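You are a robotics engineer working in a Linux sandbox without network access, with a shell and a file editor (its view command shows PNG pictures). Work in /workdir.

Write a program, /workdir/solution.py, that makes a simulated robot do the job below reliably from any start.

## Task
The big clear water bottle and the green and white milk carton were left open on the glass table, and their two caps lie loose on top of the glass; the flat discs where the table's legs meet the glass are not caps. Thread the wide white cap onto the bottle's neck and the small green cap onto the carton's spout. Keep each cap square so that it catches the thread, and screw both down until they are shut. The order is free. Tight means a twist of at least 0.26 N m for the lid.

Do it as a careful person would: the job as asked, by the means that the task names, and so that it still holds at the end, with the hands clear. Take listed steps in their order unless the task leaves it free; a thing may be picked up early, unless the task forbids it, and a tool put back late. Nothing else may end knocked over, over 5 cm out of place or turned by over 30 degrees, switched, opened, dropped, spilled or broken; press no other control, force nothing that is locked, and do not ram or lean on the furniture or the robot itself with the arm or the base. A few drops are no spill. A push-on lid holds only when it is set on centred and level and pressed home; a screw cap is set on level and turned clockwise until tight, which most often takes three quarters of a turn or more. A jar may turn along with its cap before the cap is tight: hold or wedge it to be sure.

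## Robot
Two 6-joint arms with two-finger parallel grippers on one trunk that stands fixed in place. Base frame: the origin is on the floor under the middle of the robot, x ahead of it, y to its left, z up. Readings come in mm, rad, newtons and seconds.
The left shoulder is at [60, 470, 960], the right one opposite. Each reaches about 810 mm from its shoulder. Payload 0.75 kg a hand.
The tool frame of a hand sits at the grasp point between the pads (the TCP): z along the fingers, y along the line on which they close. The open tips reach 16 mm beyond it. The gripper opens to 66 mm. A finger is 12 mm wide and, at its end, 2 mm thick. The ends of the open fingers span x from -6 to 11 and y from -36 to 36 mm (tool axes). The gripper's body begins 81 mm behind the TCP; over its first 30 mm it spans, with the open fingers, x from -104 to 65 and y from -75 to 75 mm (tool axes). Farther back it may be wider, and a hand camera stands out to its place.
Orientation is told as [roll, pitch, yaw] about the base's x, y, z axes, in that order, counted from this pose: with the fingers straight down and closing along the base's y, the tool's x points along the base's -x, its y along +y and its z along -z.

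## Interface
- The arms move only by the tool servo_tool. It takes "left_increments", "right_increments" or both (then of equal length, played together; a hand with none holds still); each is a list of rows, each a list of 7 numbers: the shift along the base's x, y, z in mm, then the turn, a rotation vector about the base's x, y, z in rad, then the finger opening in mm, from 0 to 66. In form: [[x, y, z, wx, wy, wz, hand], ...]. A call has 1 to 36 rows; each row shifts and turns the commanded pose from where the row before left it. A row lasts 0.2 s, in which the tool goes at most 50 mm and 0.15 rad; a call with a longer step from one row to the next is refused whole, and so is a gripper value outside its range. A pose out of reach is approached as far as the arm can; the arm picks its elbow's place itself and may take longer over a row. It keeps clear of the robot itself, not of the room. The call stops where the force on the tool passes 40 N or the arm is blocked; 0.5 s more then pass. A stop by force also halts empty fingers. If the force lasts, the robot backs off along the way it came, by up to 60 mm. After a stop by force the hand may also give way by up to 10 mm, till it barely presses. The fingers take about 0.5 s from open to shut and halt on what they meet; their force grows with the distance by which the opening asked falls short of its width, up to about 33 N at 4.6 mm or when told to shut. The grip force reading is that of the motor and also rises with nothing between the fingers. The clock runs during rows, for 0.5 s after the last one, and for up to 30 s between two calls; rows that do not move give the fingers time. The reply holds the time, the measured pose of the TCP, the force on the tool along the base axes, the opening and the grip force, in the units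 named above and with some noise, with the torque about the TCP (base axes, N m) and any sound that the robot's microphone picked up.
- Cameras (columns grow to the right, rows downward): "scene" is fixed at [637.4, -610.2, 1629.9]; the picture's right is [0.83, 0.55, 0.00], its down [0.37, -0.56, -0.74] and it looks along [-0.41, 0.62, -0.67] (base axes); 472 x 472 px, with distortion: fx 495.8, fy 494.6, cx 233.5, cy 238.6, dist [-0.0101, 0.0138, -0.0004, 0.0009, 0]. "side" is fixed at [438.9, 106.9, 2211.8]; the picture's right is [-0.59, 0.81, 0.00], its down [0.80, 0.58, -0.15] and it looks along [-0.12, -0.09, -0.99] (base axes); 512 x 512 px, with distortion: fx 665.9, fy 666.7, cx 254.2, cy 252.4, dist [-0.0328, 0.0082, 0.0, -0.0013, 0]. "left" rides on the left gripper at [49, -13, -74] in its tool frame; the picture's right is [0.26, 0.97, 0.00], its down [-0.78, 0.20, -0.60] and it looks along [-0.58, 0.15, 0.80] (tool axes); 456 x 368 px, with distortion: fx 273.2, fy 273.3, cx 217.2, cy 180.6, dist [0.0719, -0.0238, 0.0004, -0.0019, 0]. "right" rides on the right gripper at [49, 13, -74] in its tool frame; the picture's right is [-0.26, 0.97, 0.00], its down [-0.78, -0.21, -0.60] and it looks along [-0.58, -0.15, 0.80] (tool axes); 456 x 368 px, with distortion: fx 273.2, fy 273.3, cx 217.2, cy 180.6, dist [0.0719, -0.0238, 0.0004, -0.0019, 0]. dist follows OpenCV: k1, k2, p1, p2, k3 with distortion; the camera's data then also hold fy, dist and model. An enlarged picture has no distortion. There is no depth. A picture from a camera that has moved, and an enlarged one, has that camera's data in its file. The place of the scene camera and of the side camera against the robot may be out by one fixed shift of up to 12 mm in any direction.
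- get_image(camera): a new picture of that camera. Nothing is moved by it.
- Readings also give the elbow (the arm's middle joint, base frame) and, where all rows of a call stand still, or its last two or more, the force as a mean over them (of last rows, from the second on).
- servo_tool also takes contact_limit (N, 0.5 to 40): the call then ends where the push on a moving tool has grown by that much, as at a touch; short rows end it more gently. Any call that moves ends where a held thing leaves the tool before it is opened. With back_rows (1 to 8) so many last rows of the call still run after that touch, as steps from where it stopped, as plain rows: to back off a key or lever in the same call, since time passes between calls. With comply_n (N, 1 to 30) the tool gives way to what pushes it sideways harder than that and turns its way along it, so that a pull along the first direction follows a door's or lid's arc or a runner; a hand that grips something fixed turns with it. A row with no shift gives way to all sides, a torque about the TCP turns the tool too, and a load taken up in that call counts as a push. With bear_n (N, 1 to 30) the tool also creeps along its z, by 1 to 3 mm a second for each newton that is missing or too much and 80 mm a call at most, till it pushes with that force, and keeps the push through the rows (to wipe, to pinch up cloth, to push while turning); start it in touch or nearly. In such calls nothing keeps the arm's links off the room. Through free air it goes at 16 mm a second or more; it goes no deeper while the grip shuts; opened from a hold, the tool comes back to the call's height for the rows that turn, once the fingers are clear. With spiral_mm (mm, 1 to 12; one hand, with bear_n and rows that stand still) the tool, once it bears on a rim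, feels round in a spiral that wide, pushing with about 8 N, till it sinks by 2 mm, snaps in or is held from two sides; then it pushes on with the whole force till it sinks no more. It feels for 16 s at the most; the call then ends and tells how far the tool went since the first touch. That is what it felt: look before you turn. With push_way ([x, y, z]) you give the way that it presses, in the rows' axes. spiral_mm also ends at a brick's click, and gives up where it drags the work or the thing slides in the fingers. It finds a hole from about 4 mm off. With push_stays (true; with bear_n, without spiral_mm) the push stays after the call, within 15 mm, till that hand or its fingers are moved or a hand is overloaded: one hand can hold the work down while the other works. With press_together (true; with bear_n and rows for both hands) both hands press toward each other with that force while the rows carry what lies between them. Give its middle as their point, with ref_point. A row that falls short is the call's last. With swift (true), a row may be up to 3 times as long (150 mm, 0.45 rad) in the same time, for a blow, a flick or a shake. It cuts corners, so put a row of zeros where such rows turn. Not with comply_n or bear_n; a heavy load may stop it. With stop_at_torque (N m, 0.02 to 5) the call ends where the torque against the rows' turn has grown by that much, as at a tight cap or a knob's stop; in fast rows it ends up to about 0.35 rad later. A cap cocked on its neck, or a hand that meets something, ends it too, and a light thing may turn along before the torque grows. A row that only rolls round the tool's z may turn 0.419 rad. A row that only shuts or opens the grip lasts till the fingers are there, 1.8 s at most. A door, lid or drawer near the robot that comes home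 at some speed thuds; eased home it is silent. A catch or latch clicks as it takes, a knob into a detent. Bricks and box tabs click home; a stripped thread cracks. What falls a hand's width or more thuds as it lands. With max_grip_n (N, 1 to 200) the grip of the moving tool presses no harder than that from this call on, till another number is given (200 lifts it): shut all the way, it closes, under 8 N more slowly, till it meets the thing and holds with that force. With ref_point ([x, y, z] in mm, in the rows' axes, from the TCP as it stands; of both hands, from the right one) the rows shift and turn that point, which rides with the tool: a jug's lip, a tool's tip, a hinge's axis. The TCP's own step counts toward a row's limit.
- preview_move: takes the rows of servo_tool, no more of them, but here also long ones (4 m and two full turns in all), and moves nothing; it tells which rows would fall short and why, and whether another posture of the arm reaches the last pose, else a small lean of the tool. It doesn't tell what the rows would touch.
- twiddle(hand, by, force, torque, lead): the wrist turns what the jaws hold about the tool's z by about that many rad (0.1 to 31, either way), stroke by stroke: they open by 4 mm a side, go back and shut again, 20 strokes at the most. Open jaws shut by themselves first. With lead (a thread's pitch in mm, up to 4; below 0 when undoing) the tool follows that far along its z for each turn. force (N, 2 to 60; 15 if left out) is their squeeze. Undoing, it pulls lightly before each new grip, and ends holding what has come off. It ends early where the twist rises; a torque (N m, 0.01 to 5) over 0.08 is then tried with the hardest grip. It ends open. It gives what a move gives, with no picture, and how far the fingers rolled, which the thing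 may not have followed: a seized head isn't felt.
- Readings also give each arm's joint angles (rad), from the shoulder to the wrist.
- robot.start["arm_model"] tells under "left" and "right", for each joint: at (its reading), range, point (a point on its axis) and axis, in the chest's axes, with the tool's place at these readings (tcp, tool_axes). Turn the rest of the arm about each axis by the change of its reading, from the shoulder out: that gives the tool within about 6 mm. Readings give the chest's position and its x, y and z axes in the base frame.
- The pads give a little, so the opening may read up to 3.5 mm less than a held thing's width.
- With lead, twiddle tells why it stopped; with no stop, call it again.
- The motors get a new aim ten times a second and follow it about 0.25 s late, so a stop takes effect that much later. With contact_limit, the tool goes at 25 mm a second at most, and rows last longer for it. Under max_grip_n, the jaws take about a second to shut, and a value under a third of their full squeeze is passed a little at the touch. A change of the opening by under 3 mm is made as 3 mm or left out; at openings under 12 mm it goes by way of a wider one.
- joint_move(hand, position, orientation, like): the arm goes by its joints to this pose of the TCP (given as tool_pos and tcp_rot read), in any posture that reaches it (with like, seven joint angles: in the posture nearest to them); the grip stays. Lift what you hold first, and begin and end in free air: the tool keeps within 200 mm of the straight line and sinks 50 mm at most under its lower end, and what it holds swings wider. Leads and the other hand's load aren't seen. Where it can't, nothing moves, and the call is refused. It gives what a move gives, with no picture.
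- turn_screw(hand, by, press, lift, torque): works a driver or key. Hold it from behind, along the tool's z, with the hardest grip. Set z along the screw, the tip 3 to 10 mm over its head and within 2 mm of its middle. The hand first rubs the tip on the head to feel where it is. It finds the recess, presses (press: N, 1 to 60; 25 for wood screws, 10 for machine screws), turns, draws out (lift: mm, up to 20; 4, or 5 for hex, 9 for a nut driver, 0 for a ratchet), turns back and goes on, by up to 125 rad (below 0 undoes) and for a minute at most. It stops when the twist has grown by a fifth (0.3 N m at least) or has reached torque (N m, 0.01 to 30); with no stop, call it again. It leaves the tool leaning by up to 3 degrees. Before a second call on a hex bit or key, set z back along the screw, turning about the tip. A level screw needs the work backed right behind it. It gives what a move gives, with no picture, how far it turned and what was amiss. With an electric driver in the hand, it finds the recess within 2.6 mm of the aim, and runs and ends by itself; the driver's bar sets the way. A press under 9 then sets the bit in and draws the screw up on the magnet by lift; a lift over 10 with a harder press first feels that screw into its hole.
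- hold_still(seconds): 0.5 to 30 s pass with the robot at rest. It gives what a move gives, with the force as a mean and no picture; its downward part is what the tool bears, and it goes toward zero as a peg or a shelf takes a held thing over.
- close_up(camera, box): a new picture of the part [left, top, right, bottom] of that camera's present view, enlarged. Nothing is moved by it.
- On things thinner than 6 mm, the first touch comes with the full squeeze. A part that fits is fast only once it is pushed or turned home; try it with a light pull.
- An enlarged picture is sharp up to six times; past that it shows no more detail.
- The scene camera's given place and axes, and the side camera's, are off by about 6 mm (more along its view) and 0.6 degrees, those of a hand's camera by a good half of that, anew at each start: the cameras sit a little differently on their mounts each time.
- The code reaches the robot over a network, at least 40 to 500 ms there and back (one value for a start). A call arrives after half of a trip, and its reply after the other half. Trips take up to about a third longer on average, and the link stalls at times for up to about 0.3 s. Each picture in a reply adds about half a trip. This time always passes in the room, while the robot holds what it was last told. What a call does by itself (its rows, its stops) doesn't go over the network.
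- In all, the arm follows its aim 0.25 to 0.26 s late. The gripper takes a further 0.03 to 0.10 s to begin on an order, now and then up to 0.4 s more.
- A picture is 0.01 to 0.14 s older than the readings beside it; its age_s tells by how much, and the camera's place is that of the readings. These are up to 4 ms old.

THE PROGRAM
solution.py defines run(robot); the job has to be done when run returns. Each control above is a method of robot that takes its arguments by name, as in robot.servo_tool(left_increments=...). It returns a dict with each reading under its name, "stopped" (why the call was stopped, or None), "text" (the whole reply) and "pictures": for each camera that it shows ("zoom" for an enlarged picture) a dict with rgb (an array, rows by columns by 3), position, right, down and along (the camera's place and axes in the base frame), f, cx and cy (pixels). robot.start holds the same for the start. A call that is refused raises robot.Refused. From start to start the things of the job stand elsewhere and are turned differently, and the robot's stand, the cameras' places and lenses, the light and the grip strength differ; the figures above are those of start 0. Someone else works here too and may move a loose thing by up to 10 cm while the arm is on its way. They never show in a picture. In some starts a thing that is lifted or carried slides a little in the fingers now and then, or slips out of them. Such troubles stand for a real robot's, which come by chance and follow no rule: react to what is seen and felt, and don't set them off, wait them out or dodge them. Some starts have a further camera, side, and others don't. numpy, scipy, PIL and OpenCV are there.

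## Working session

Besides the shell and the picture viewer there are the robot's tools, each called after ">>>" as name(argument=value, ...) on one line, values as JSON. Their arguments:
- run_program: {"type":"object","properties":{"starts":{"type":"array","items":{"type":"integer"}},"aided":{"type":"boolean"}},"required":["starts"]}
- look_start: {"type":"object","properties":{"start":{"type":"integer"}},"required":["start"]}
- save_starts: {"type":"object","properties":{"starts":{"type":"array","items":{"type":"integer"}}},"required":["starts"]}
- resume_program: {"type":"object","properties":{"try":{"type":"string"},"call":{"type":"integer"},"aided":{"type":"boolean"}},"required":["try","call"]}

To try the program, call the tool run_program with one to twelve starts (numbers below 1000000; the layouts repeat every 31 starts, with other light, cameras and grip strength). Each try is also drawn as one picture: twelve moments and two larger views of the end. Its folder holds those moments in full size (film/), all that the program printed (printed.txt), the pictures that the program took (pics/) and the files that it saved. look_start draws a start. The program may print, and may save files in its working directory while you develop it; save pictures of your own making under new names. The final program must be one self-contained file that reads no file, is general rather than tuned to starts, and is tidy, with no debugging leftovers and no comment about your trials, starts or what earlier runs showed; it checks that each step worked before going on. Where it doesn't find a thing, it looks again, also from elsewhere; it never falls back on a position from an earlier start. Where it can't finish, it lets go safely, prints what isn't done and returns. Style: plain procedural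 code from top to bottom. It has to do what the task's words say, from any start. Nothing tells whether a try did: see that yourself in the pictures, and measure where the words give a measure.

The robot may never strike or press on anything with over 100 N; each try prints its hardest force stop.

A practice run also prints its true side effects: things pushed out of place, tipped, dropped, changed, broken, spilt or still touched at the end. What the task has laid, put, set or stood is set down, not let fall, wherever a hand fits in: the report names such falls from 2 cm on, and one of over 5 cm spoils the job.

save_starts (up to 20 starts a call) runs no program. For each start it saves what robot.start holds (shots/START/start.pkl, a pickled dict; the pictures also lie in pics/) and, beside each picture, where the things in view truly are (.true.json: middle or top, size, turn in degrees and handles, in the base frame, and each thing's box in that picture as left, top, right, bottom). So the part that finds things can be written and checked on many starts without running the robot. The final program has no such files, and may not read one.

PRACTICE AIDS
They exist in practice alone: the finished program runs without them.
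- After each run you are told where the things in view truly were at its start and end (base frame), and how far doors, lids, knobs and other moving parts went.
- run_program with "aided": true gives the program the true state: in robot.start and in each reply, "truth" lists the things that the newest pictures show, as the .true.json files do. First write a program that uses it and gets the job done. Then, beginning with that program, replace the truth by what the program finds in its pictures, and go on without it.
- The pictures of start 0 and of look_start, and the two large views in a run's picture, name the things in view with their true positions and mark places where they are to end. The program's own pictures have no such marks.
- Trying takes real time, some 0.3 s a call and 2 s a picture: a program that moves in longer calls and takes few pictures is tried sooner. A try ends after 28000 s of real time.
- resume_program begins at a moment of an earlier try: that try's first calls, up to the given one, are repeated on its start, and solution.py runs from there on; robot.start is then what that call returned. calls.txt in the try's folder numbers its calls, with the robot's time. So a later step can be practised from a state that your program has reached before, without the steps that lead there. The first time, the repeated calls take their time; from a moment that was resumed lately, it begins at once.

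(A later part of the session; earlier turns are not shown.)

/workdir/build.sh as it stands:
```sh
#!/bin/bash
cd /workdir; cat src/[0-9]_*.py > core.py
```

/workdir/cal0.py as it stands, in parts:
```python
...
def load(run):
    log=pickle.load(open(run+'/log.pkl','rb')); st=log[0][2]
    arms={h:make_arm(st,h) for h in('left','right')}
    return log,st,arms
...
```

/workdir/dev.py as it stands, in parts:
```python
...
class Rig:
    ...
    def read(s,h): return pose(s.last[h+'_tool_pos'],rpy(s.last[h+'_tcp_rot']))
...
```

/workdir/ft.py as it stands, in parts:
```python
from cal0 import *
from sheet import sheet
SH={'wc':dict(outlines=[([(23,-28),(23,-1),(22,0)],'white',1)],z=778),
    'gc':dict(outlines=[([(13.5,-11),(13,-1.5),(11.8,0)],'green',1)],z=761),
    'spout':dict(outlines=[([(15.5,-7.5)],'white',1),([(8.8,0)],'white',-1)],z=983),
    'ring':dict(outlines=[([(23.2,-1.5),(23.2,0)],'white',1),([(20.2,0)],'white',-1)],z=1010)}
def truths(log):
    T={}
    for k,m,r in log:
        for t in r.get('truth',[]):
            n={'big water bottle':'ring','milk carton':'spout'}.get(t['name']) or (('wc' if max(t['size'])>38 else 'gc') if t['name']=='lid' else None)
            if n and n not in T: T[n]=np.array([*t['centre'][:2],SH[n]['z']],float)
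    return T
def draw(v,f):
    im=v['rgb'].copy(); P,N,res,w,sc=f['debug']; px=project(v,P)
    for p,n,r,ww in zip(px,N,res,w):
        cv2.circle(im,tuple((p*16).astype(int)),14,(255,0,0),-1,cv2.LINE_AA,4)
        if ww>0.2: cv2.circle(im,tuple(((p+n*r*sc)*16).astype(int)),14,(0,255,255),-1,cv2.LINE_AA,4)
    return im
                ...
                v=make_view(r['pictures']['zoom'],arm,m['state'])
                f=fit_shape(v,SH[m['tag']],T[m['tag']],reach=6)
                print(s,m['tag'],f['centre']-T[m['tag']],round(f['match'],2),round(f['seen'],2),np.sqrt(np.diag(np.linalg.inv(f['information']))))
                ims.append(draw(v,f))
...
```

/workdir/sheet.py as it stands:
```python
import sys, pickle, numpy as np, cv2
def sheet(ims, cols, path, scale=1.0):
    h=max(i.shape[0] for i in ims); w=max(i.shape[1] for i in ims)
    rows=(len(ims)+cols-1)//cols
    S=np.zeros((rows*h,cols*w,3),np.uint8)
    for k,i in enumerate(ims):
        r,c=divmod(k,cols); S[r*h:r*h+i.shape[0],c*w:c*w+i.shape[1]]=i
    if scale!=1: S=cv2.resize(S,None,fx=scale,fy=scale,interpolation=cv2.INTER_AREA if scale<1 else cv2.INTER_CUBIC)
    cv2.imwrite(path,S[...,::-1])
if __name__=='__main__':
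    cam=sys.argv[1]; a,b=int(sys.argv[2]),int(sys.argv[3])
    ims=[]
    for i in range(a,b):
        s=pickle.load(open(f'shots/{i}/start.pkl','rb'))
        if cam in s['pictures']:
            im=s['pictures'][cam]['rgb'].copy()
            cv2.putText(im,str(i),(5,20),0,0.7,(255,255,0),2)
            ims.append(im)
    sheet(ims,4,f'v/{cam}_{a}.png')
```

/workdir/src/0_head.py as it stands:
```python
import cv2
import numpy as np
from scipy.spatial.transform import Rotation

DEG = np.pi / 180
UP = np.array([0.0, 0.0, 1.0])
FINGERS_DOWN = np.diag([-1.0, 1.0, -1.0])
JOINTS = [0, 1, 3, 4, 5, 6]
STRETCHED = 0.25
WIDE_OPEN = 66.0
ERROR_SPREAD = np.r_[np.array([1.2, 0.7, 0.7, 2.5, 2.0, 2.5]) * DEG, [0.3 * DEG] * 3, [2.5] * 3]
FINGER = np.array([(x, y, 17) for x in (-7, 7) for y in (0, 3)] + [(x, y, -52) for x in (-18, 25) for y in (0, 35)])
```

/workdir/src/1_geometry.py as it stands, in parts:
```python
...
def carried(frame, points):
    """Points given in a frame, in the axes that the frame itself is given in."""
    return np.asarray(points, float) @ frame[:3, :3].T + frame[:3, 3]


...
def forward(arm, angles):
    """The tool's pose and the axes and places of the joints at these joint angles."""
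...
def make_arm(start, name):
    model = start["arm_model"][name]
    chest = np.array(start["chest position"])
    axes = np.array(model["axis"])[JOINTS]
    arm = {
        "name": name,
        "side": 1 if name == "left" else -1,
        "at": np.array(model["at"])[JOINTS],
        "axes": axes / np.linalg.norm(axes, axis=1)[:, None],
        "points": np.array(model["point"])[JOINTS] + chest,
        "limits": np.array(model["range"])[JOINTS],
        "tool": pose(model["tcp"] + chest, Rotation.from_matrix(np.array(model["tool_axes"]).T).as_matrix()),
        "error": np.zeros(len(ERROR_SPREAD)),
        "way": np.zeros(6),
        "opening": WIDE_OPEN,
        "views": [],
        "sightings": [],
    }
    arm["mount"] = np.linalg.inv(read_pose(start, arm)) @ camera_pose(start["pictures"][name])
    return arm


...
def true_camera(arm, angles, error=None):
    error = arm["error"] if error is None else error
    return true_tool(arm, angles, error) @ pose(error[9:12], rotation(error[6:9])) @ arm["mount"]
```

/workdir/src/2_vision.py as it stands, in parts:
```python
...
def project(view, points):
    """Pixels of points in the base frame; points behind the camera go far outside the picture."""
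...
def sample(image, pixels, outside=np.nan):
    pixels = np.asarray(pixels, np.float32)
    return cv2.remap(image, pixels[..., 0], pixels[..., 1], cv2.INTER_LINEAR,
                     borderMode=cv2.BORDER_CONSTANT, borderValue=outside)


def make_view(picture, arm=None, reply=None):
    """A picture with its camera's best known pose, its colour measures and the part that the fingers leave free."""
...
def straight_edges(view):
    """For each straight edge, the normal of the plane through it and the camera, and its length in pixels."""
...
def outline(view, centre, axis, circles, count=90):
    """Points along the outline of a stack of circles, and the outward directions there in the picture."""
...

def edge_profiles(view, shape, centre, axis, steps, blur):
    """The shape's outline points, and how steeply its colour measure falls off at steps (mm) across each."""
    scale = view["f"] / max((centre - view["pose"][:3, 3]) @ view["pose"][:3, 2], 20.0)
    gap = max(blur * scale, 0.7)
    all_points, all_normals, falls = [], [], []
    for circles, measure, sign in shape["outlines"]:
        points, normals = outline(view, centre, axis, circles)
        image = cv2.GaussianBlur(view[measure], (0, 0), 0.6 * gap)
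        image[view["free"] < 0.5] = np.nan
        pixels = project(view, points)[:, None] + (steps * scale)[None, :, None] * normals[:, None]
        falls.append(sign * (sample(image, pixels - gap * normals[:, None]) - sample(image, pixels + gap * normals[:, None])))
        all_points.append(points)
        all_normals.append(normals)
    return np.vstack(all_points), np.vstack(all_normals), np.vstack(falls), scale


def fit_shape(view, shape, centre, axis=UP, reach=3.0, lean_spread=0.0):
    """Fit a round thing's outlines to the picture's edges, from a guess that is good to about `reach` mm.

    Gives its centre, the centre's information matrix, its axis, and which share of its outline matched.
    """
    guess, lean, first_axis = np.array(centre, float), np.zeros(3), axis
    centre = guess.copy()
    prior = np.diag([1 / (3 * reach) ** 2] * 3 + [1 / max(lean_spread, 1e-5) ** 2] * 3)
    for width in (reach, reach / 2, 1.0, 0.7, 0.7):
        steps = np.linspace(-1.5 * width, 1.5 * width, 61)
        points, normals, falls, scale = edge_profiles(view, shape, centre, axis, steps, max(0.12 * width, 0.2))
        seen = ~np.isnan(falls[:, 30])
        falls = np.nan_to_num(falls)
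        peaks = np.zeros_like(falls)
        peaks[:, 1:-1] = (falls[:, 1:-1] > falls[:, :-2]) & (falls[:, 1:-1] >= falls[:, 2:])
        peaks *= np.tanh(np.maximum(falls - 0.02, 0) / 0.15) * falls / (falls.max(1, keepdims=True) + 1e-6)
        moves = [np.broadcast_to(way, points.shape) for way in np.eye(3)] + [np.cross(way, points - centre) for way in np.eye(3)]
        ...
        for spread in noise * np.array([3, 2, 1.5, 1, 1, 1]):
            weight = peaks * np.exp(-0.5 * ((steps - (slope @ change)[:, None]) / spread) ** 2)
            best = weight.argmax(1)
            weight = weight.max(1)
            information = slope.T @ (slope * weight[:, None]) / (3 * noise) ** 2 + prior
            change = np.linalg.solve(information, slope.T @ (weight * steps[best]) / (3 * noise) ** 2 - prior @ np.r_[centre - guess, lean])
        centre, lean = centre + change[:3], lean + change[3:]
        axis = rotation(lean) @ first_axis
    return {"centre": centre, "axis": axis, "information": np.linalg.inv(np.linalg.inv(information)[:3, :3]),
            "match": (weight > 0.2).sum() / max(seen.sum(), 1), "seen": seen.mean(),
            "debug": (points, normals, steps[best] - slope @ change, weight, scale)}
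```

View /workdir/v/a.png

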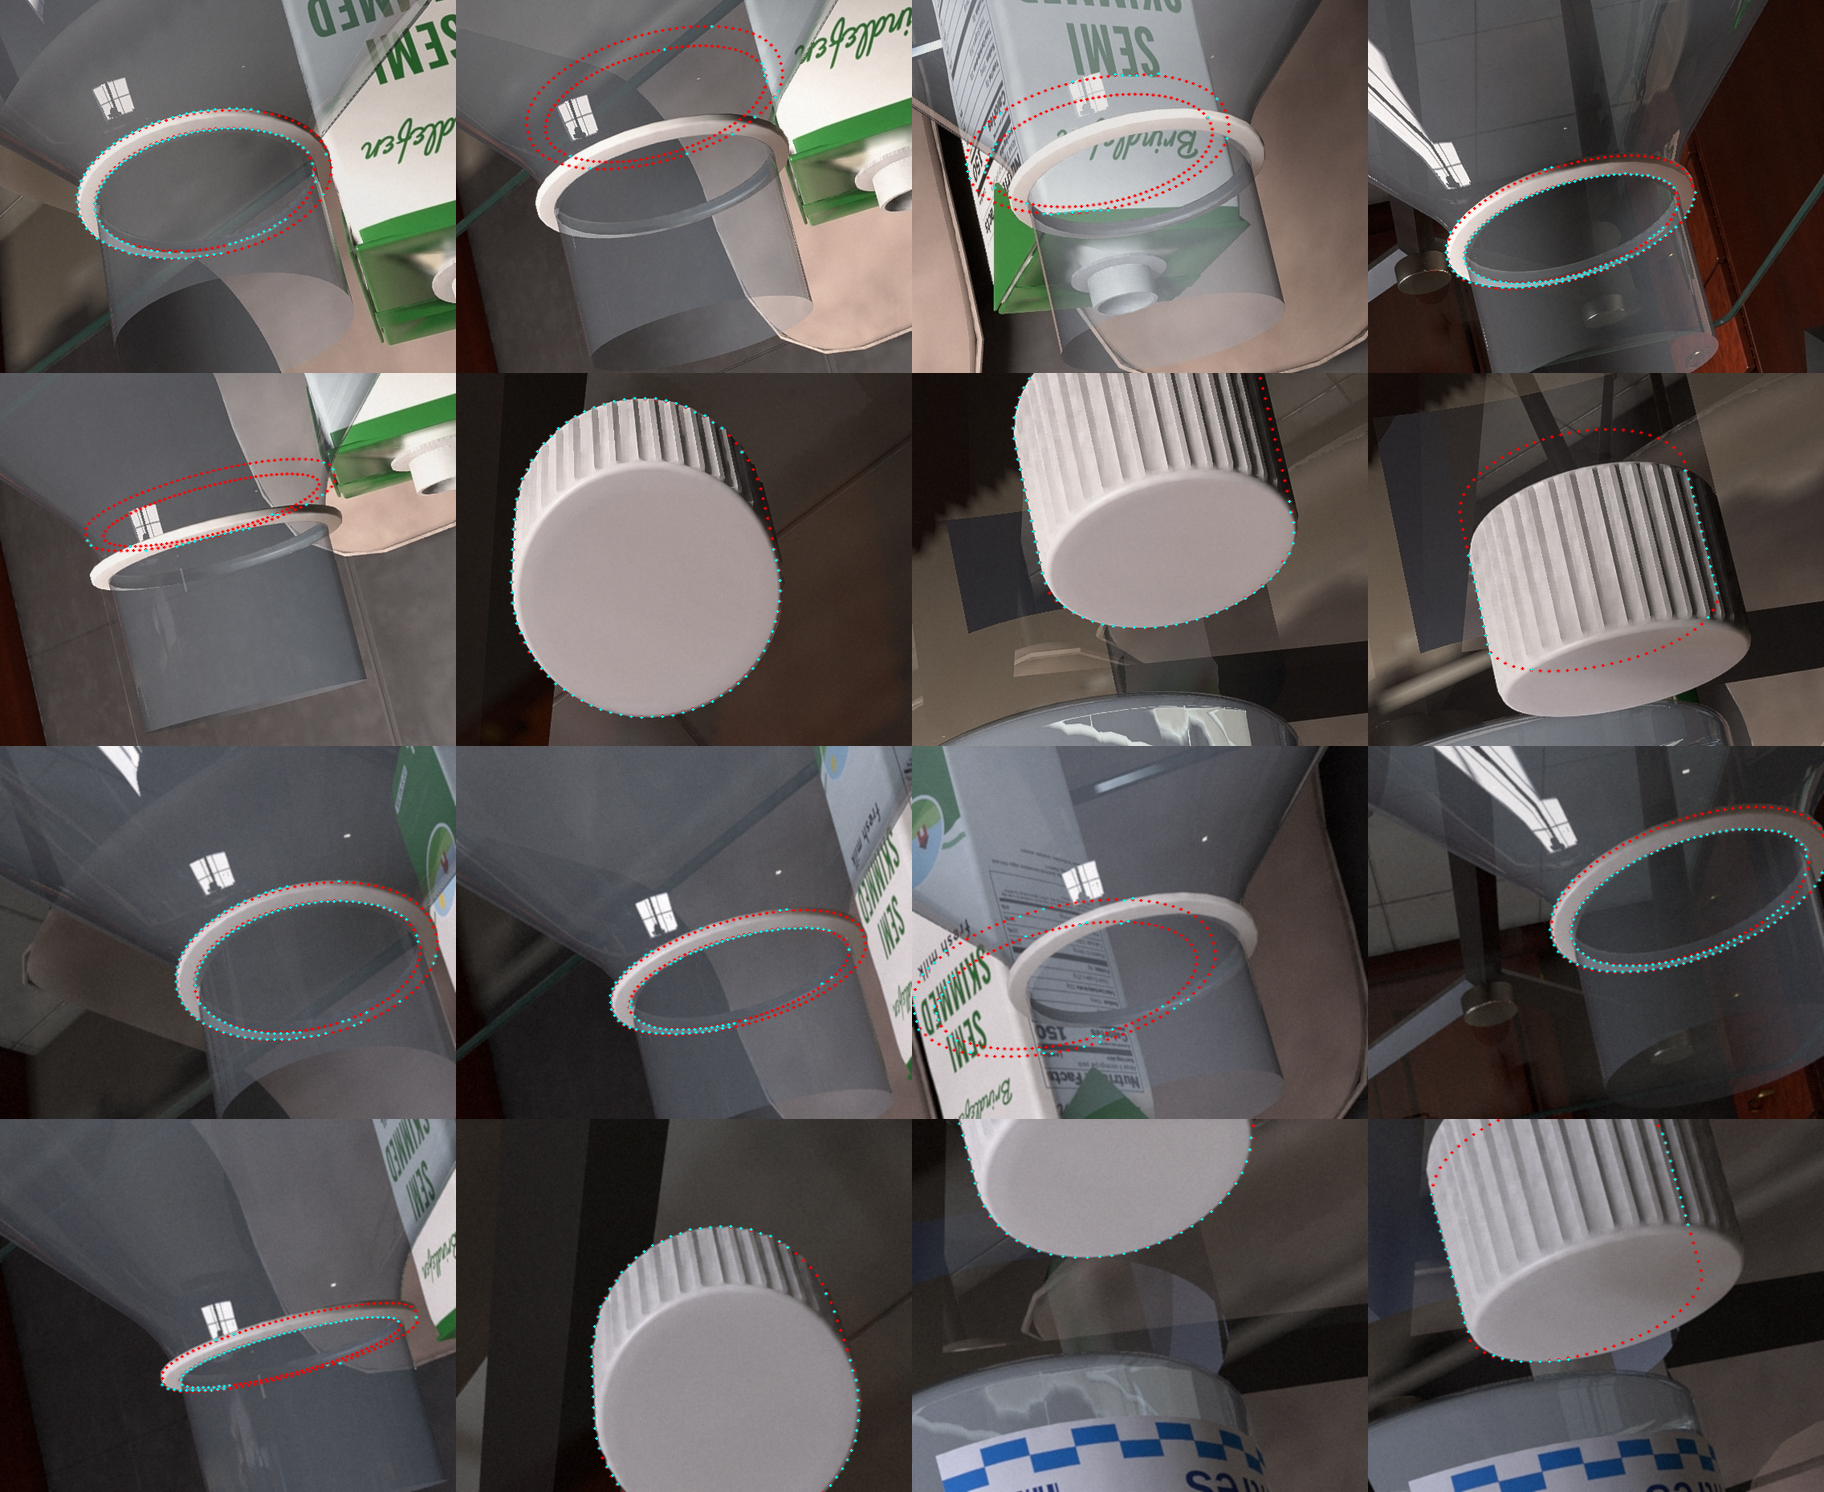

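```bash
cd /workdir && python - <<'EOF'
s=open('src/2_vision.py').read()
i=s.index('def edge_profiles')
s=s[:i]+'''def pixel_scale(view, point):
    """Pixels for each mm at this point."""
    return view["f"] / max((point - view["pose"][:3, 3]) @ view["pose"][:3, 2], 20.0)


def edge_directions(view, measure, blur):
    """The picture of the ways in which a colour measure falls off, of length near one at clear edges."""
    image = cv2.GaussianBlur(view[measure], (0, 0), blur)
    fall = -np.dstack([cv2.Sobel(image, cv2.CV_32F, *way) for way in ((1, 0), (0, 1))]) * np.float32(blur / 3)
    return fall / np.sqrt((fall ** 2).sum(2) + EDGE_STEP ** 2)[..., None] * view["free"][..., None]


def outline_scores(view, shape, middle, offsets, axis, directions):
    """How well the picture's edges follow the shape's outlines at each of these offsets from the middle."""
    total = 0.0
    for circles, measure, sign in shape["outlines"]:
        points, normals = outline(view, middle, axis, circles, 40)
        fall = sample(directions[measure], project(view, points + offsets[:, None]), 0.0)
        agreement = sign * (fall * normals).sum(2)
        total = total + (np.maximum(agreement, 0) ** 3 - 0.3 * np.maximum(-agreement, 0) ** 3).mean(1)
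    return total / len(shape["outlines"])


def search_near(view, shape, guess, span, axis=UP):
    """The place within `span` mm of the guess where the shape best matches the picture."""
    blur = max(0.6 * pixel_scale(view, guess), 0.8)
    directions = {measure: edge_directions(view, measure, blur) for _, measure, _ in shape["outlines"]}
    ray = (guess - view["pose"][:3, 3]) / np.linalg.norm(guess - view["pose"][:3, 3])
    across, along = np.arange(-span, span + 0.1, 0.8), np.linspace(-span, span, 5)
    offsets = np.stack(np.meshgrid(across, across, along), -1).reshape(-1, 3) @ np.vstack([view["pose"][:3, :2].T, ray])
    scores = np.concatenate([outline_scores(view, shape, guess, part, axis, directions) for part in np.array_split(offsets, 20)])
    return guess + offsets[scores.argmax()], scores.max()


'''+s[i:]
s=s.replace('scale = view["f"] / max((centre - view["pose"][:3, 3]) @ view["pose"][:3, 2], 20.0)','scale = pixel_scale(view, centre)')
s=s.replace("def fit_shape(view, shape, centre, axis=UP, reach=3.0, lean_spread=0.0):","def fit_shape(view, shape, centre, axis=UP, lean_spread=0.0):")
s=s.replace("from a guess that is good to about `reach` mm.","from a guess that is good to a few mm.")
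s=s.replace("[1 / (3 * reach) ** 2] * 3","[1 / 10 ** 2] * 3").replace("for width in (reach, reach / 2, 1.0, 0.7, 0.7):","for width in (2.0, 1.4, 1.0, 0.7, 0.7):")
open('src/2_vision.py','w').write(s)
s=open('src/0_head.py').read()
s=s.replace("FINGER = ","EDGE_STEP = 0.06\nFINGER = ")
open('src/0_head.py','w').write(s)
s=open('ft.py').read()
s=s.replace("f=fit_shape(v,SH[m['tag']],T[m['tag']],reach=6)","t0=time.time(); c,sc=search_near(v,SH[m['tag']],T[m['tag']],16); f=fit_shape(v,SH[m['tag']],c)").replace("print(s,m['tag'],","print(s,m['tag'],round(time.time()-t0,1),round(sc,2),").replace("from sheet","import time\nfrom sheet")
s=s.replace("([(23.2,-1.5),(23.2,0)],'white',1)","([(23.0,-1.0),(23.0,0)],'white',1)")
open('ft.py','w').write(s)
EOF
./build.sh; python ft.py ring,wc 1 3 15; python ft.py spout,gc 3 15
```

```text
1 ring 0.1 0.78 [-1.14  7.45  5.43] 0.63 1.0 [0.47 0.45 0.49]
1 ring 0.1 0.71 [-1.62  6.94  3.61] 0.61 1.0 [0.52 0.51 0.38]
1 ring 0.1 0.56 [-2.35 -4.45 10.97] 0.32 1.0 [0.16 0.73 0.44]
1 ring 0.1 0.85 [-1.48  6.32  3.66] 0.78 1.0 [0.62 0.15 0.34]
1 ring 0.1 0.61 [0.2  8.59 4.04] 0.59 1.0 [0.95 0.92 0.35]
1 wc 0.0 0.79 [0.73 4.57 5.52] 0.91 0.82 [0.23 0.35 0.83]
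1 wc 0.0 0.51 [1.16 3.69 5.92] 0.94 0.52 [0.43 0.84 0.57]
1 wc 0.0 0.84 [2.12 3.18 6.13] 0.86 1.0 [0.2  0.34 0.24]
3 ring 0.1 0.67 [7.83 8.33 2.72] 0.64 1.0 [0.53 0.52 0.48]
3 ring 0.1 0.67 [7.39 7.8  4.95] 0.59 1.0 [0.66 0.63 0.38]
3 ring 0.1 0.56 [2.9  8.34 6.27] 0.47 1.0 [0.19 0.79 0.39]
3 ring 0.1 0.85 [8.24 2.72 5.15] 0.74 1.0 [0.79 0.18 0.35]
3 ring 0.1 0.58 [10.98 10.51  4.95] 0.47 1.0 [1.54 1.42 0.4 ]
3 wc 0.0 0.93 [7.98 7.89 0.83] 0.88 1.0 [0.21 0.26 0.67]
3 wc 0.0 0.72 [9.45 9.5  4.28] 0.67 0.73 [0.47 0.7  0.48]
3 wc 0.0 0.83 [6.92 5.64 6.39] 0.77 1.0 [0.29 0.38 0.21]
15 ring 0.1 0.76 [-8.6   5.82 -2.47] 0.59 1.0 [0.48 0.55 0.5 ]
15 ring 0.1 0.67 [-7.65  6.7  -0.99] 0.55 1.0 [0.68 0.74 0.42]
15 ring 0.1 0.57 [-12.63   2.44   0.86] 0.41 1.0 [0.16 0.96 0.48]
15 ring 0.1 0.84 [-6.05  3.58 -0.46] 0.81 0.98 [0.61 0.2  0.32]
15 ring 0.1 0.53 [-6.01  8.33 -0.58] 0.46 1.0 [1.23 1.36 0.38]
15 wc 0.0 0.68 [-8.78  2.13 -1.59] 0.87 0.74 [0.21 0.35 1.04]
15 wc 0.0 0.42 [-9.75  3.4   1.39] 0.95 0.41 [0.9  1.54 1.01]
15 wc 0.0 0.61 [-4.68  9.65 -1.83] 0.7 0.71 [0.31 0.56 0.28]
3 spout 0.1 0.83 [-15.16 -12.79  -0.15] 0.71 1.0 [0.15 0.12 0.5 ]
3 spout 0.1 0.39 [-12.65 -18.05  -0.23] 0.76 1.0 [0.14 0.1  0.46]
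3 spout 0.1 0.96 [ -7.02 -18.31  -0.24] 0.78 1.0 [0.07 0.15 0.47]
3 spout 0.1 0.97 [ -4.83 -16.27  -0.51] 0.78 1.0 [0.11 0.13 0.47]
3 spout 0.1 0.51 [-12.51 -17.94  -0.64] 0.74 1.0 [0.14 0.11 0.45]
3 spout 0.1 0.98 [-11.99  -8.14  -0.57] 0.64 1.0 [0.07 0.2  0.49]
3 spout 0.1 0.98 [-6.55 -8.53 -0.52] 0.69 1.0 [0.16 0.13 0.47]
3 spout 0.1 0.97 [ -4.68 -10.67  -0.51] 0.7 1.0 [0.18 0.07 0.46]
3 spout 0.1 0.97 [-12.28  -8.22  -0.47] 0.63 1.0 [0.07 0.19 0.48]
3 gc 0.0 0.93 [-14.57  -7.91  -2.37] 0.96 1.0 [0.1  0.24 1.15]
3 gc 0.0 0.87 [-15.14  -7.94  -2.19] 0.96 1.0 [0.11 0.26 0.61]
15 spout 0.1 0.96 [ -5.21 -10.97  -2.08] 0.66 1.0 [0.18 0.11 0.5 ]
15 spout 0.1 0.97 [  1.52 -10.37  -2.42] 0.72 1.0 [0.14 0.11 0.49]
15 spout 0.1 0.98 [ 4.13 -4.53 -3.14] 0.72 1.0 [0.08 0.15 0.5 ]
15 spout 0.1 0.96 [ 3.06 -1.18 -3.29] 0.71 1.0 [0.14 0.12 0.49]
15 spout 0.1 0.97 [  1.67 -10.63  -2.78] 0.71 1.0 [0.13 0.12 0.48]
15 spout 0.1 0.95 [-9.25 -4.34  2.58] 0.7 1.0 [0.09 0.26 0.59]
15 spout 0.1 0.91 [-6.01  0.24 -2.43] 0.61 1.0 [0.17 0.18 0.53]
15 spout 0.1 0.93 [-2.83  1.6  -3.19] 0.65 1.0 [0.2 0.1 0.5]
15 spout 0.1 0.97 [-9.08 -4.44  2.79] 0.7 1.0 [0.09 0.25 0.57]
15 gc 0.0 0.9 [-8.49 -8.05 -8.26] 0.89 1.0 [0.1  0.28 1.25]
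15 gc 0.0 0.91 [-7.82 -7.87 -7.5 ] 0.86 1.0 [0.11 0.3  0.7 ]
```

```bash
cd /workdir && cat > src/3_calibration.py <<'EOF'


# ---------------------------------------------------------------- calibration of arm and hand camera

def error_effects(arm, angles):
    """For each of the arm's errors, the turn that it gives the camera and the shift that it gives at the base's origin."""
    tool, axes, places = forward(arm, angles + arm["error"][:6])
    turns = np.vstack([axes, tool[:3, :3].T, np.zeros((3, 3))])
    shifts = np.vstack([np.cross(places, axes), np.cross(tool[:3, 3], tool[:3, :3].T), tool[:3, :3].T])
    return turns, shifts


def edge_terms(arm, view, tolerance):
    """For each edge and each axis of the room that it may run along: its miss, the miss's slope by turns, its weight."""
    normals, lengths = view["edges"]
    normals = normals @ true_camera(arm, view["angles"])[:3, :3].T
    edge, way = np.nonzero(np.abs(normals) < tolerance)
    return normals[edge, way], np.cross(normals[edge], np.eye(3)[way]), lengths[edge] / 100


def level_arm(arm):
    """Find the joints' offsets roughly, from the room's straight edges being level or plumb."""
    arm["error"][:] = 0
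    terms = [edge_terms(arm, view, 10 * DEG) for view in arm["views"]]
    miss, length = (np.concatenate([term[k] for term in terms]) for k in (0, 2))
    slope = np.vstack([term[1] @ forward(arm, view["angles"])[1].T for term, view in zip(terms, arm["views"])])
    squares = (slope[:, :, None] * slope[:, None, :]).reshape(-1, 36)
    spread = ERROR_SPREAD[:6]
    offsets = np.random.default_rng(0).normal(size=(300, 6)) * spread
    for noise in np.repeat([1.5, 1.0, 0.7, 0.5, 0.35], 5) * DEG:
        weight = length * np.exp(-0.5 * ((miss + offsets @ slope.T) / noise) ** 2)
        information = (weight @ squares).reshape(-1, 6, 6) + np.diag((noise / spread) ** 2)
        offsets = np.linalg.solve(information, -((weight * miss) @ slope)[..., None])[..., 0]
    arm["error"][:6] = offsets[np.argmax(weight.sum(1) - 0.1 * ((offsets / spread) ** 2).sum(1))]


def calibrate(arm):
    """Fit the joints' offsets, the camera's seat and the places of the marks to all that this hand's camera has seen."""
    count, marks = len(ERROR_SPREAD), arm["marks"]
    for noise in np.array([0.6, 0.45, 0.35, 0.3, 0.3, 0.3]) * DEG:
        information = np.zeros((count + 3 * len(marks),) * 2)
        pull = np.zeros(len(information))
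        information[:count, :count] = np.diag(ERROR_SPREAD ** -2)
        pull[:count] = -arm["error"] / ERROR_SPREAD ** 2
        for view in arm["views"]:
            miss, slope, length = edge_terms(arm, view, 4 * noise)
            weighted = slope.T * length * np.exp(-0.5 * (miss / noise) ** 2) / (0.3 * DEG) ** 2
            turns = error_effects(arm, view["angles"])[0]
            share = turns @ np.linalg.inv(np.eye(3) + weighted @ slope * (0.2 * DEG) ** 2)
            information[:count, :count] += share @ weighted @ slope @ turns.T
            pull[:count] -= share @ weighted @ miss
        for number, mark in enumerate(marks):
            first = count + 3 * number
            information[first:first + 3, first:first + 3] += np.diag([1e-6, 1e-6, 1 / HEIGHT_SPREAD ** 2])
            pull[first + 2] += (mark["shape"]["height"] - mark["place"][2]) / HEIGHT_SPREAD ** 2
            for angles, local, spread in mark["sightings"]:
                camera = true_camera(arm, angles)
                seen = carried(camera, local)
                turns, shifts = error_effects(arm, angles)
                slope = np.zeros((3, len(pull)))
                slope[:, :count], slope[:, first:first + 3] = (np.cross(turns, seen) + shifts).T, -np.eye(3)
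                wobble = 0.3 ** 2 + (0.003 * np.linalg.norm(local)) ** 2
                weight = np.linalg.inv(camera[:3, :3] @ spread @ camera[:3, :3].T + wobble * np.eye(3))
                miss = seen - mark["place"]
                weight = weight / (1 + miss @ weight @ miss / 8)
                information += slope.T @ weight @ slope
                pull -= slope.T @ weight @ miss
        step = np.linalg.solve(information, pull)
        arm["error"] += step[:count]
        for mark, shift in zip(marks, step[count:].reshape(-1, 3)):
            mark["place"] = mark["place"] + shift


def add_sighting(mark, view, fit):
    turn = view["pose"][:3, :3]
    mark["sightings"].append((view["angles"], (fit["centre"] - view["pose"][:3, 3]) @ turn, turn.T @ fit["spread"] @ turn))
EOF
python - <<'EOF'
s=open('src/2_vision.py').read()
s=s.replace('"information": np.linalg.inv(np.linalg.inv(information)[:3, :3]),','"spread": np.linalg.inv(information)[:3, :3],').replace("the centre's information matrix","the centre's covariance")
open('src/2_vision.py','w').write(s)
s=open('src/0_head.py').read()
s=s.replace("EDGE_STEP = ","HEIGHT_SPREAD = 3.0\nEDGE_STEP = ")
open('src/0_head.py','w').write(s)
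s=open('src/1_geometry.py').read()
s=s.replace('"sightings": [],','"marks": [],')
open('src/1_geometry.py','w').write(s)
s=open('ft.py').read()
s=s.replace("z=778","height=778").replace("z=761","height=761").replace("z=983","height=983").replace("z=1010","height=1010").replace("['z']","['height']").replace("np.linalg.inv(f['information'])","f['spread']")
open('ft.py','w').write(s)
EOF
./build.sh
cat > ba.py <<'EOF'
from ft import *
def process(s,SH,verbose=True,run=None):
    log,st,arms=load(run or f'runs/008_start{s}'); T=truths(log); out=[]
    for h,arm in arms.items():
        for k,m,r in log:
            if k=='pic' and m['cam']==h and h in r['pictures']:
                v=make_view(r['pictures'][h],arm,m['state']); v['edges']=straight_edges(v); arm['views'].append(v)
        level_arm(arm); G=dict(T)
        for it in range(3):
            marks={}; fits=[]
            for k,m,r in log:
                if k=='pic' and m['cam']==h and 'zoom' in r['pictures'] and m['tag'] in SH:
                    n=m['tag']; v=make_view(r['pictures']['zoom'],arm,m['state'])
                    c,sc=search_near(v,SH[n],G[n],22 if it==0 else 3); f=fit_shape(v,SH[n],c)
                    mk=marks.setdefault(n,dict(shape=SH[n],place=f['centre'],sightings=[])); add_sighting(mk,v,f); fits.append((n,v,f,sc))
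            arm['marks']=list(marks.values()); calibrate(arm); calibrate(arm)
            for n in marks: G[n]=marks[n]['place']
        if verbose:
            print(s,h,'err',arm['error'][:9]/DEG,arm['error'][9:],{n:G[n]-T[n] for n in marks})
            for n,v,f,sc in fits: print('   ',n,f['centre']-G[n],'cam',(f['centre']-G[n])@v['pose'][:3,:3],round(sc,2),round(f['match'],2))
        out+=[(n,v,f,G[n]) for n,v,f,sc in fits]
    return out
if __name__=='__main__':
    for s in (1,3,15): process(s,SH)
EOF
python ba.py
```

```text
1 left err [-1.26  0.02 -0.4   1.5   1.13  2.87 -0.53 -0.21 -0.04] [-3.79  2.7   0.41] {'spout': array([2.4 , 3.74, 2.94]), 'gc': array([ 4.02,  1.74, -2.19])}
    spout [-0.14  0.03 -0.06] cam [-0.02 -0.15 -0.03] 0.96 0.69
    spout [ 0.05  0.08 -0.47] cam [ 0.01 -0.2   0.43] 0.95 0.84
    spout [ 0.08  0.16 -0.02] cam [-0.1   0.11  0.11] 0.97 0.77
    spout [0.03 0.05 0.12] cam [-0.05  0.09 -0.08] 0.97 0.7
    spout [-0.14 -0.07 -0.57] cam [ 0.01 -0.45  0.38] 0.96 0.76
    spout [-0.08 -0.22 -0.08] cam [-0.11  0.12  0.19] 0.94 0.62
    spout [ 0.29 -0.01 -0.22] cam [ 0.2  -0.3   0.03] 0.94 0.66
    spout [0.62 0.16 2.54] cam [-0.14  1.16 -2.35] 0.94 0.56
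    spout [-0.1   1.02  3.83] cam [-0.2  1.4 -3.7] 0.94 0.67
    gc [-0.56 -0.92 -0.47] cam [-0.25  0.54  1.02] 0.93 0.93
    gc [0.15 0.32 0.07] cam [ 0.05 -0.24 -0.27] 0.93 0.99
1 right err [-0.62 -0.17 -0.46  3.04 -0.5  -2.4  -0.21 -0.2  -0.03] [ 0.99 -0.1   2.65] {'ring': array([1.5 , 6.09, 0.73]), 'wc': array([2.81, 2.91, 1.8 ])}
    ring [-0.03 -0.07  0.68] cam [ 0.05  0.48 -0.49] 0.77 0.63
    ring [ 0.13  0.25 -0.74] cam [-0.05 -0.69  0.39] 0.73 0.62
    ring [ -0.85 -10.85   5.66] cam [  0.12   4.51 -11.41] 0.52 0.32
    ring [-0.17 -0.31 -0.01] cam [-0.31  0.01 -0.18] 0.84 0.79
    ring [ 1.3   1.57 -0.24] cam [0.34 0.03 2.03] 0.6 0.58
    wc [-0.35  0.3  -0.26] cam [ 0.44 -0.16  0.26] 0.79 0.91
    wc [-0.4  -0.1   0.24] cam [ 0.33  0.14 -0.31] 0.51 0.89
    wc [ 0.44 -0.23  0.06] cam [-0.48  0.15  0.01] 0.88 0.83
3 left err [ 0.17  0.03 -0.02  3.11  0.31  1.18 -0.11  0.18 -0.02] [-4.74  3.13 -0.39] {'spout': array([ -7.09, -10.  ,   0.67]), 'gc': array([ -8.46, -10.65,  -1.35])}
    spout [ 0.04  0.15 -0.22] cam [ 0.17 -0.14  0.16] 0.98 0.68
    spout [ 0.01 -0.1  -0.32] cam [-0.09 -0.22  0.24] 0.98 0.75
    spout [ 0.02 -0.07  0.01] cam [-0.02 -0.05 -0.05] 0.98 0.76
    spout [ 0.05  0.01 -0.08] cam [-0.05 -0.06  0.05] 0.98 0.78
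    spout [ 0.15  0.03 -0.7 ] cam [-0.08 -0.27  0.65] 0.97 0.73
    spout [0.15 1.38 4.62] cam [-0.01  1.78 -4.48] 0.99 0.68
    spout [ 0.01 -0.02  0.04] cam [ 0.02  0.03 -0.02] 0.98 0.69
    spout [-0.08 -0.    0.08] cam [-0.01  0.11 -0.01] 0.97 0.7
    spout [-0.14  1.22  4.5 ] cam [-0.36  1.76 -4.31] 0.98 0.68
    gc [ 0.47  0.32 -0.13] cam [ 0.55 -0.18 -0.03] 0.93 0.96
    gc [-0.15 -0.15 -0.07] cam [-0.18  0.03  0.13] 0.94 0.97
3 right err [ 0.   -0.1  -0.36  0.88 -0.94  1.28 -0.18  0.05  0.02] [ 6.52  0.49 -1.02] {'ring': array([4.98, 2.88, 1.  ]), 'wc': array([6.37, 1.49, 0.75])}
    ring [0.02 0.14 0.11] cam [0.12 0.14 0.02] 0.73 0.63
    ring [ 0.52  0.74 -0.67] cam [ 0.05 -0.59  0.95] 0.64 0.58
    ring [-0.63 -0.83  0.16] cam [ 0.52 -0.03 -0.92] 0.56 0.47
    ring [-0.31 -0.7  -0.5 ] cam [-0.79 -0.36 -0.3 ] 0.85 0.76
    ring [ 3.39  2.97 -0.51] cam [-0.13  0.01  4.53] 0.56 0.47
    wc [-0.07 -0.01 -0.5 ] cam [ 0.02 -0.39  0.32] 0.92 0.88
    wc [ 1.75  2.46 -1.61] cam [-0.57 -1.21  3.15] 0.7 0.69
    wc [-0.79 -1.04  0.36] cam [ 0.21  0.17 -1.32] 0.86 0.77
15 left err [-0.89 -0.19 -0.16  3.97  1.01  2.6  -0.05 -0.08 -0.04] [-0.16  6.53 -1.82] {'spout': array([-4.06, -6.99,  1.53]), 'gc': array([-3.07, -8.96, -4.02])}
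    spout [-0.07  0.08  0.03] cam [ 0.06 -0.05 -0.07] 0.96 0.68
    spout [0.08 0.13 0.04] cam [0.02 0.15 0.05] 0.97 0.74
    spout [-0.12  0.01 -0.24] cam [ 0.1  -0.1   0.23] 0.98 0.72
    spout [-0.03  0.12 -0.26] cam [-0.09 -0.08  0.26] 0.96 0.71
    spout [ 0.2  -0.19 -0.23] cam [-0.28 -0.15  0.18] 0.97 0.7
    spout [-0.14  0.07  0.21] cam [-0.13  0.03 -0.23] 0.96 0.63
    spout [ 0.14 -0.08  0.23] cam [ 0.15  0.14 -0.19] 0.92 0.6
    spout [ 0.11  0.11 -0.33] cam [-0.06 -0.33  0.16] 0.95 0.64
    spout [-0.18  1.15  4.85] cam [-0.18  2.1  -4.52] 0.96 0.69
    gc [-0.58 -0.06 -0.83] cam [-0.5  -0.64  0.61] 0.89 0.89
    gc [ 0.27 -0.07 -0.11] cam [0.23 0.08 0.17] 0.9 0.83
15 right err [ 0.23 -0.12  0.07 -0.18  2.62  2.71 -0.14 -0.14  0.04] [ 2.08 -2.26 -2.78] {'ring': array([-8.1 ,  0.32, -0.12]), 'wc': array([-6.96, -0.49, -0.41])}
    ring [ 0.45  1.02 -0.29] cam [0.55 0.34 0.95] 0.76 0.62
    ring [ 0.84  0.8  -0.53] cam [-0.06 -0.32  1.23] 0.61 0.56
    ring [-0.8  -2.58  1.01] cam [ 0.72  0.5  -2.74] 0.59 0.41
    ring [-0.16 -0.52 -0.4 ] cam [-0.59 -0.3  -0.13] 0.86 0.8
    ring [ 1.95  1.8  -0.05] cam [0.09 0.4  2.62] 0.53 0.47
    wc [-0.07 -0.81  1.03] cam [-0.36  0.2  -1.24] 0.68 0.85
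    wc [-1.06 -1.32  0.75] cam [ 0.49  0.55 -1.7 ] 0.42 0.95
    wc [ 3.55  4.45 -2.13] cam [-1.44 -1.47  5.72] 0.64 0.69
```

```bash
cd /workdir && cat > geo.py <<'EOF'
from ba import *
from scipy.optimize import least_squares
import copy,itertools
def refit(SH,starts=(1,3,15)):
    data={s:process(s,SH,False) for s in starts}
    new=copy.deepcopy(SH)
    for n in SH:
        circ=[(i,j) for i,o in enumerate(SH[n]['outlines']) for j in range(len(o[0]))]
        A=[];b=[];W=[];blocks=[]
        for si,s in enumerate(starts):
            for nn,v,f,G in data[s]:
                if nn!=n: continue
                f=fit_shape(v,SH[n],G)
                P,N,res,w,sc=f['debug']; rel=P-f['centre']; rad=rel*[1,1,0]; rad/=np.linalg.norm(rad,axis=1)[:,None]
                sl=lambda d:((project(v,P+0.01*d)-project(v,P))*N).sum(1)/0.01/sc
                J=np.zeros((len(P),2*len(circ)+3*len(starts)))
                for p in range(len(P)):
                    i=p//90; cs=np.array(SH[n]['outlines'][i][0]); j=np.argmin(np.abs(cs[:,1]-rel[p,2])); J[p,2*circ.index((i,j))]=1
                J[:,1:2*len(circ):2]=J[:,0:2*len(circ):2]*sl(UP)[:,None]; J[:,0:2*len(circ):2]*=sl(rad)[:,None]
                T=np.stack([sl(e) for e in np.eye(3)],1); J[:,2*len(circ)+3*si:2*len(circ)+3*si+3]=T
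                if np.linalg.norm(f['centre']-G)>3.5: continue
                blocks.append((J,T,res+T@(f['centre']-G),w))
        m=blocks[0][0].shape[1]; H=np.eye(m+3*len(blocks))/0.3**2; H[:m,:m]=np.eye(m)/1.0**2; g=np.zeros(len(H))
        for k,(J,T,r,w) in enumerate(blocks):
            F=np.zeros((len(J),len(H))); F[:,:m]=J; F[:,m+3*k:m+3*k+3]=T; H+=F.T@(F*w[:,None])/0.4**2; g+=F.T@(w*r)/0.4**2
        x=np.linalg.solve(H,g)
        for k,(i,j) in enumerate(circ):
            r,h=SH[n]['outlines'][i][0][j]; new[n]['outlines'][i][0][j]=(round(r+x[2*k],2),round(h+x[2*k+1],2))
        top=max(c[1] for o in new[n]['outlines'] for c in o[0])
        for o in new[n]['outlines']: o[0][:]=[(float(r),round(float(h-top),2)) for r,h in o[0]]
        print(n,len(blocks),new[n]['outlines'])
    return new,data
if __name__=='__main__':
    S=SH
    for it in range(4): S,data=refit(S)
    pickle.dump(S,open('sh.pkl','wb'))
    ims=[]
    for s in (3,15):
        o=process(s,S)
        ims+=[draw(v,f) for k,(n,v,f,G) in enumerate(o) if k in (0,5,8,10,11,13,15,18)]
    sheet(ims,4,'v/a.png')
EOF
sed -i 's/\[2.5\] \* 3\]/[3.5] * 3]/' src/0_head.py; ./build.sh; python geo.py
```

```text
wc 9 [([(23.01, -28.11), (23.0, -1.04), (22.0, 0.0)], 'white', 1)]
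gc 6 [([(13.52, -11.28), (12.89, -1.39), (11.8, 0.0)], 'green', 1)]
spout 24 [([(15.51, -8.06)], 'white', 1), ([(8.76, 0.0)], 'white', -1)]
ring 13 [([(22.83, -1.11), (23.14, -0.26)], 'white', 1), ([(20.22, 0.0)], 'white', -1)]
wc 9 [([(22.92, -28.26), (22.96, -1.05), (21.91, 0.0)], 'white', 1)]
gc 6 [([(13.55, -11.56), (12.85, -1.46), (11.8, 0.0)], 'green', 1)]
spout 27 [([(15.53, -8.62)], 'white', 1), ([(8.78, 0.0)], 'white', -1)]
ring 14 [([(22.78, -1.09), (23.16, -0.36)], 'white', 1), ([(20.21, 0.0)], 'white', -1)]
wc 9 [([(22.87, -28.3), (22.93, -1.05), (21.84, 0.0)], 'white', 1)]
gc 6 [([(13.58, -11.78), (12.83, -1.58), (11.8, 0.0)], 'green', 1)]
spout 27 [([(15.53, -8.96)], 'white', 1), ([(8.84, 0.0)], 'white', -1)]
ring 14 [([(22.73, -1.07), (23.13, -0.38)], 'white', 1), ([(20.17, 0.0)], 'white', -1)]
wc 8 [([(22.83, -28.38), (22.9, -1.09), (21.74, 0.0)], 'white', 1)]
gc 6 [([(13.59, -11.94), (12.83, -1.69), (11.8, 0.0)], 'green', 1)]
spout 27 [([(15.51, -9.39)], 'white', 1), ([(8.93, 0.0)], 'white', -1)]
ring 14 [([(22.69, -1.06), (23.1, -0.38)], 'white', 1), ([(20.13, 0.0)], 'white', -1)]
3 left err [ 0.18  0.08  0.05  3.12  0.19  1.19 -0.1   0.19 -0.02] [-4.79  3.15 -0.31] {'spout': array([ -6.96, -10.29,   1.61]), 'gc': array([ -8.56, -10.91,  -1.93])}
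    spout [0.   0.13 0.03] cam [ 0.12 -0.02 -0.06] 0.99 0.99
    spout [ 0.01 -0.12 -0.16] cam [-0.11 -0.13  0.1 ] 0.98 0.88
    spout [ 0.03 -0.03  0.03] cam [-0.02 -0.01 -0.04] 0.97 0.84
    spout [ 0.04  0.03 -0.02] cam [-0.05 -0.01  0.01] 0.97 0.83
    spout [ 0.14  0.01 -0.51] cam [-0.08 -0.19  0.49] 0.98 0.87
    spout [0.16 0.16 0.07] cam [ 0.18 -0.06 -0.15] 0.99 1.0
    spout [ 0.04 -0.04  0.27] cam [ 0.05  0.17 -0.21] 0.98 0.94
    spout [-0.06 -0.02  0.29] cam [ 0.02  0.23 -0.18] 0.97 0.91
    spout [-0.15  0.04  0.09] cam [-0.15  0.01 -0.1 ] 0.98 1.0
    gc [0.51 0.29 0.01] cam [ 0.57 -0.07 -0.11] 0.93 0.98
    gc [-0.17 -0.14 -0.15] cam [-0.2  -0.03  0.18] 0.94 0.98
3 right err [ 0.02 -0.12 -0.25  0.9  -0.97  1.26 -0.17 -0.04  0.02] [ 5.63  0.96 -0.32] {'ring': array([3.78, 2.81, 1.37]), 'wc': array([6.04, 2.44, 0.51])}
    ring [0.16 0.42 0.19] cam [0.26 0.36 0.21] 0.72 0.6
    ring [ 0.13  0.41 -0.17] cam [ 0.18 -0.17  0.39] 0.61 0.61
    ring [-0.35 -0.49  0.15] cam [ 0.3   0.04 -0.55] 0.55 0.44
    ring [-0.37 -0.25  0.01] cam [-0.22  0.02 -0.39] 0.77 0.78
    ring [ 1.72  1.42 -0.2 ] cam [-0.12  0.08  2.24] 0.55 0.51
    wc [-0.28  0.02 -0.18] cam [ 0.22 -0.25  0.03] 0.93 0.9
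    wc [ 1.17  1.75 -0.93] cam [-0.29 -0.67  2.18] 0.7 0.69
    wc [-0.44 -0.57  0.41] cam [ 0.16  0.29 -0.75] 0.86 0.72
15 left err [-0.9  -0.07 -0.08  3.96  0.81  2.59 -0.04 -0.08 -0.04] [-0.23  6.56 -2.44] {'spout': array([-3.47, -7.22,  2.71]), 'gc': array([-2.92, -9.21, -4.47])}
    spout [-0.13  0.12  0.16] cam [ 0.09 -0.03 -0.22] 0.96 0.95
    spout [0.   0.14 0.13] cam [ 0.08  0.16 -0.05] 0.96 0.85
    spout [-0.18  0.04 -0.31] cam [ 0.14 -0.1   0.32] 0.96 0.82
    spout [-0.09  0.13 -0.36] cam [-0.07 -0.1   0.37] 0.96 0.83
    spout [ 0.12 -0.18 -0.18] cam [-0.21 -0.15  0.11] 0.97 0.86
    spout [-0.19  0.1   0.26] cam [-0.16  0.03 -0.3 ] 0.97 0.99
    spout [ 0.12 -0.05  0.33] cam [ 0.11  0.19 -0.28] 0.94 0.88
    spout [ 0.1   0.11 -0.23] cam [-0.06 -0.25  0.09] 0.95 0.87
    spout [-0.01 -0.1   0.32] cam [-0.07  0.26 -0.19] 0.97 0.98
    gc [-0.55 -0.13 -0.57] cam [-0.51 -0.42  0.45] 0.9 0.91
    gc [ 0.19 -0.01 -0.18] cam [ 0.19 -0.03  0.18] 0.9 0.94
15 right err [ 0.22 -0.12  0.08 -0.17  2.63  2.69 -0.14 -0.15  0.04] [ 1.63 -2.3  -2.02] {'ring': array([-8.61, -0.25,  0.12]), 'wc': array([-7.12, -0.59,  0.12])}
    ring [ 0.25  1.02 -0.15] cam [0.68 0.34 0.75] 0.76 0.66
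    ring [ 0.53  0.58 -0.24] cam [ 0.04 -0.12  0.81] 0.59 0.57
    ring [-0.61 -1.6   0.74] cam [ 0.58  0.4  -1.73] 0.6 0.38
    ring [-0.4  -0.23 -0.02] cam [-0.24 -0.01 -0.4 ] 0.8 0.82
    ring [ 1.27  1.02 -0.02] cam [-0.06  0.28  1.6 ] 0.51 0.5
    wc [-0.2  -0.65  1.23] cam [-0.14  0.36 -1.35] 0.69 0.84
    wc [-1.21 -1.4   0.89] cam [ 0.62  0.66 -1.84] 0.42 0.92
    wc [ 3.51  4.49 -2.35] cam [-1.45 -1.7   5.75] 0.64 0.72
```

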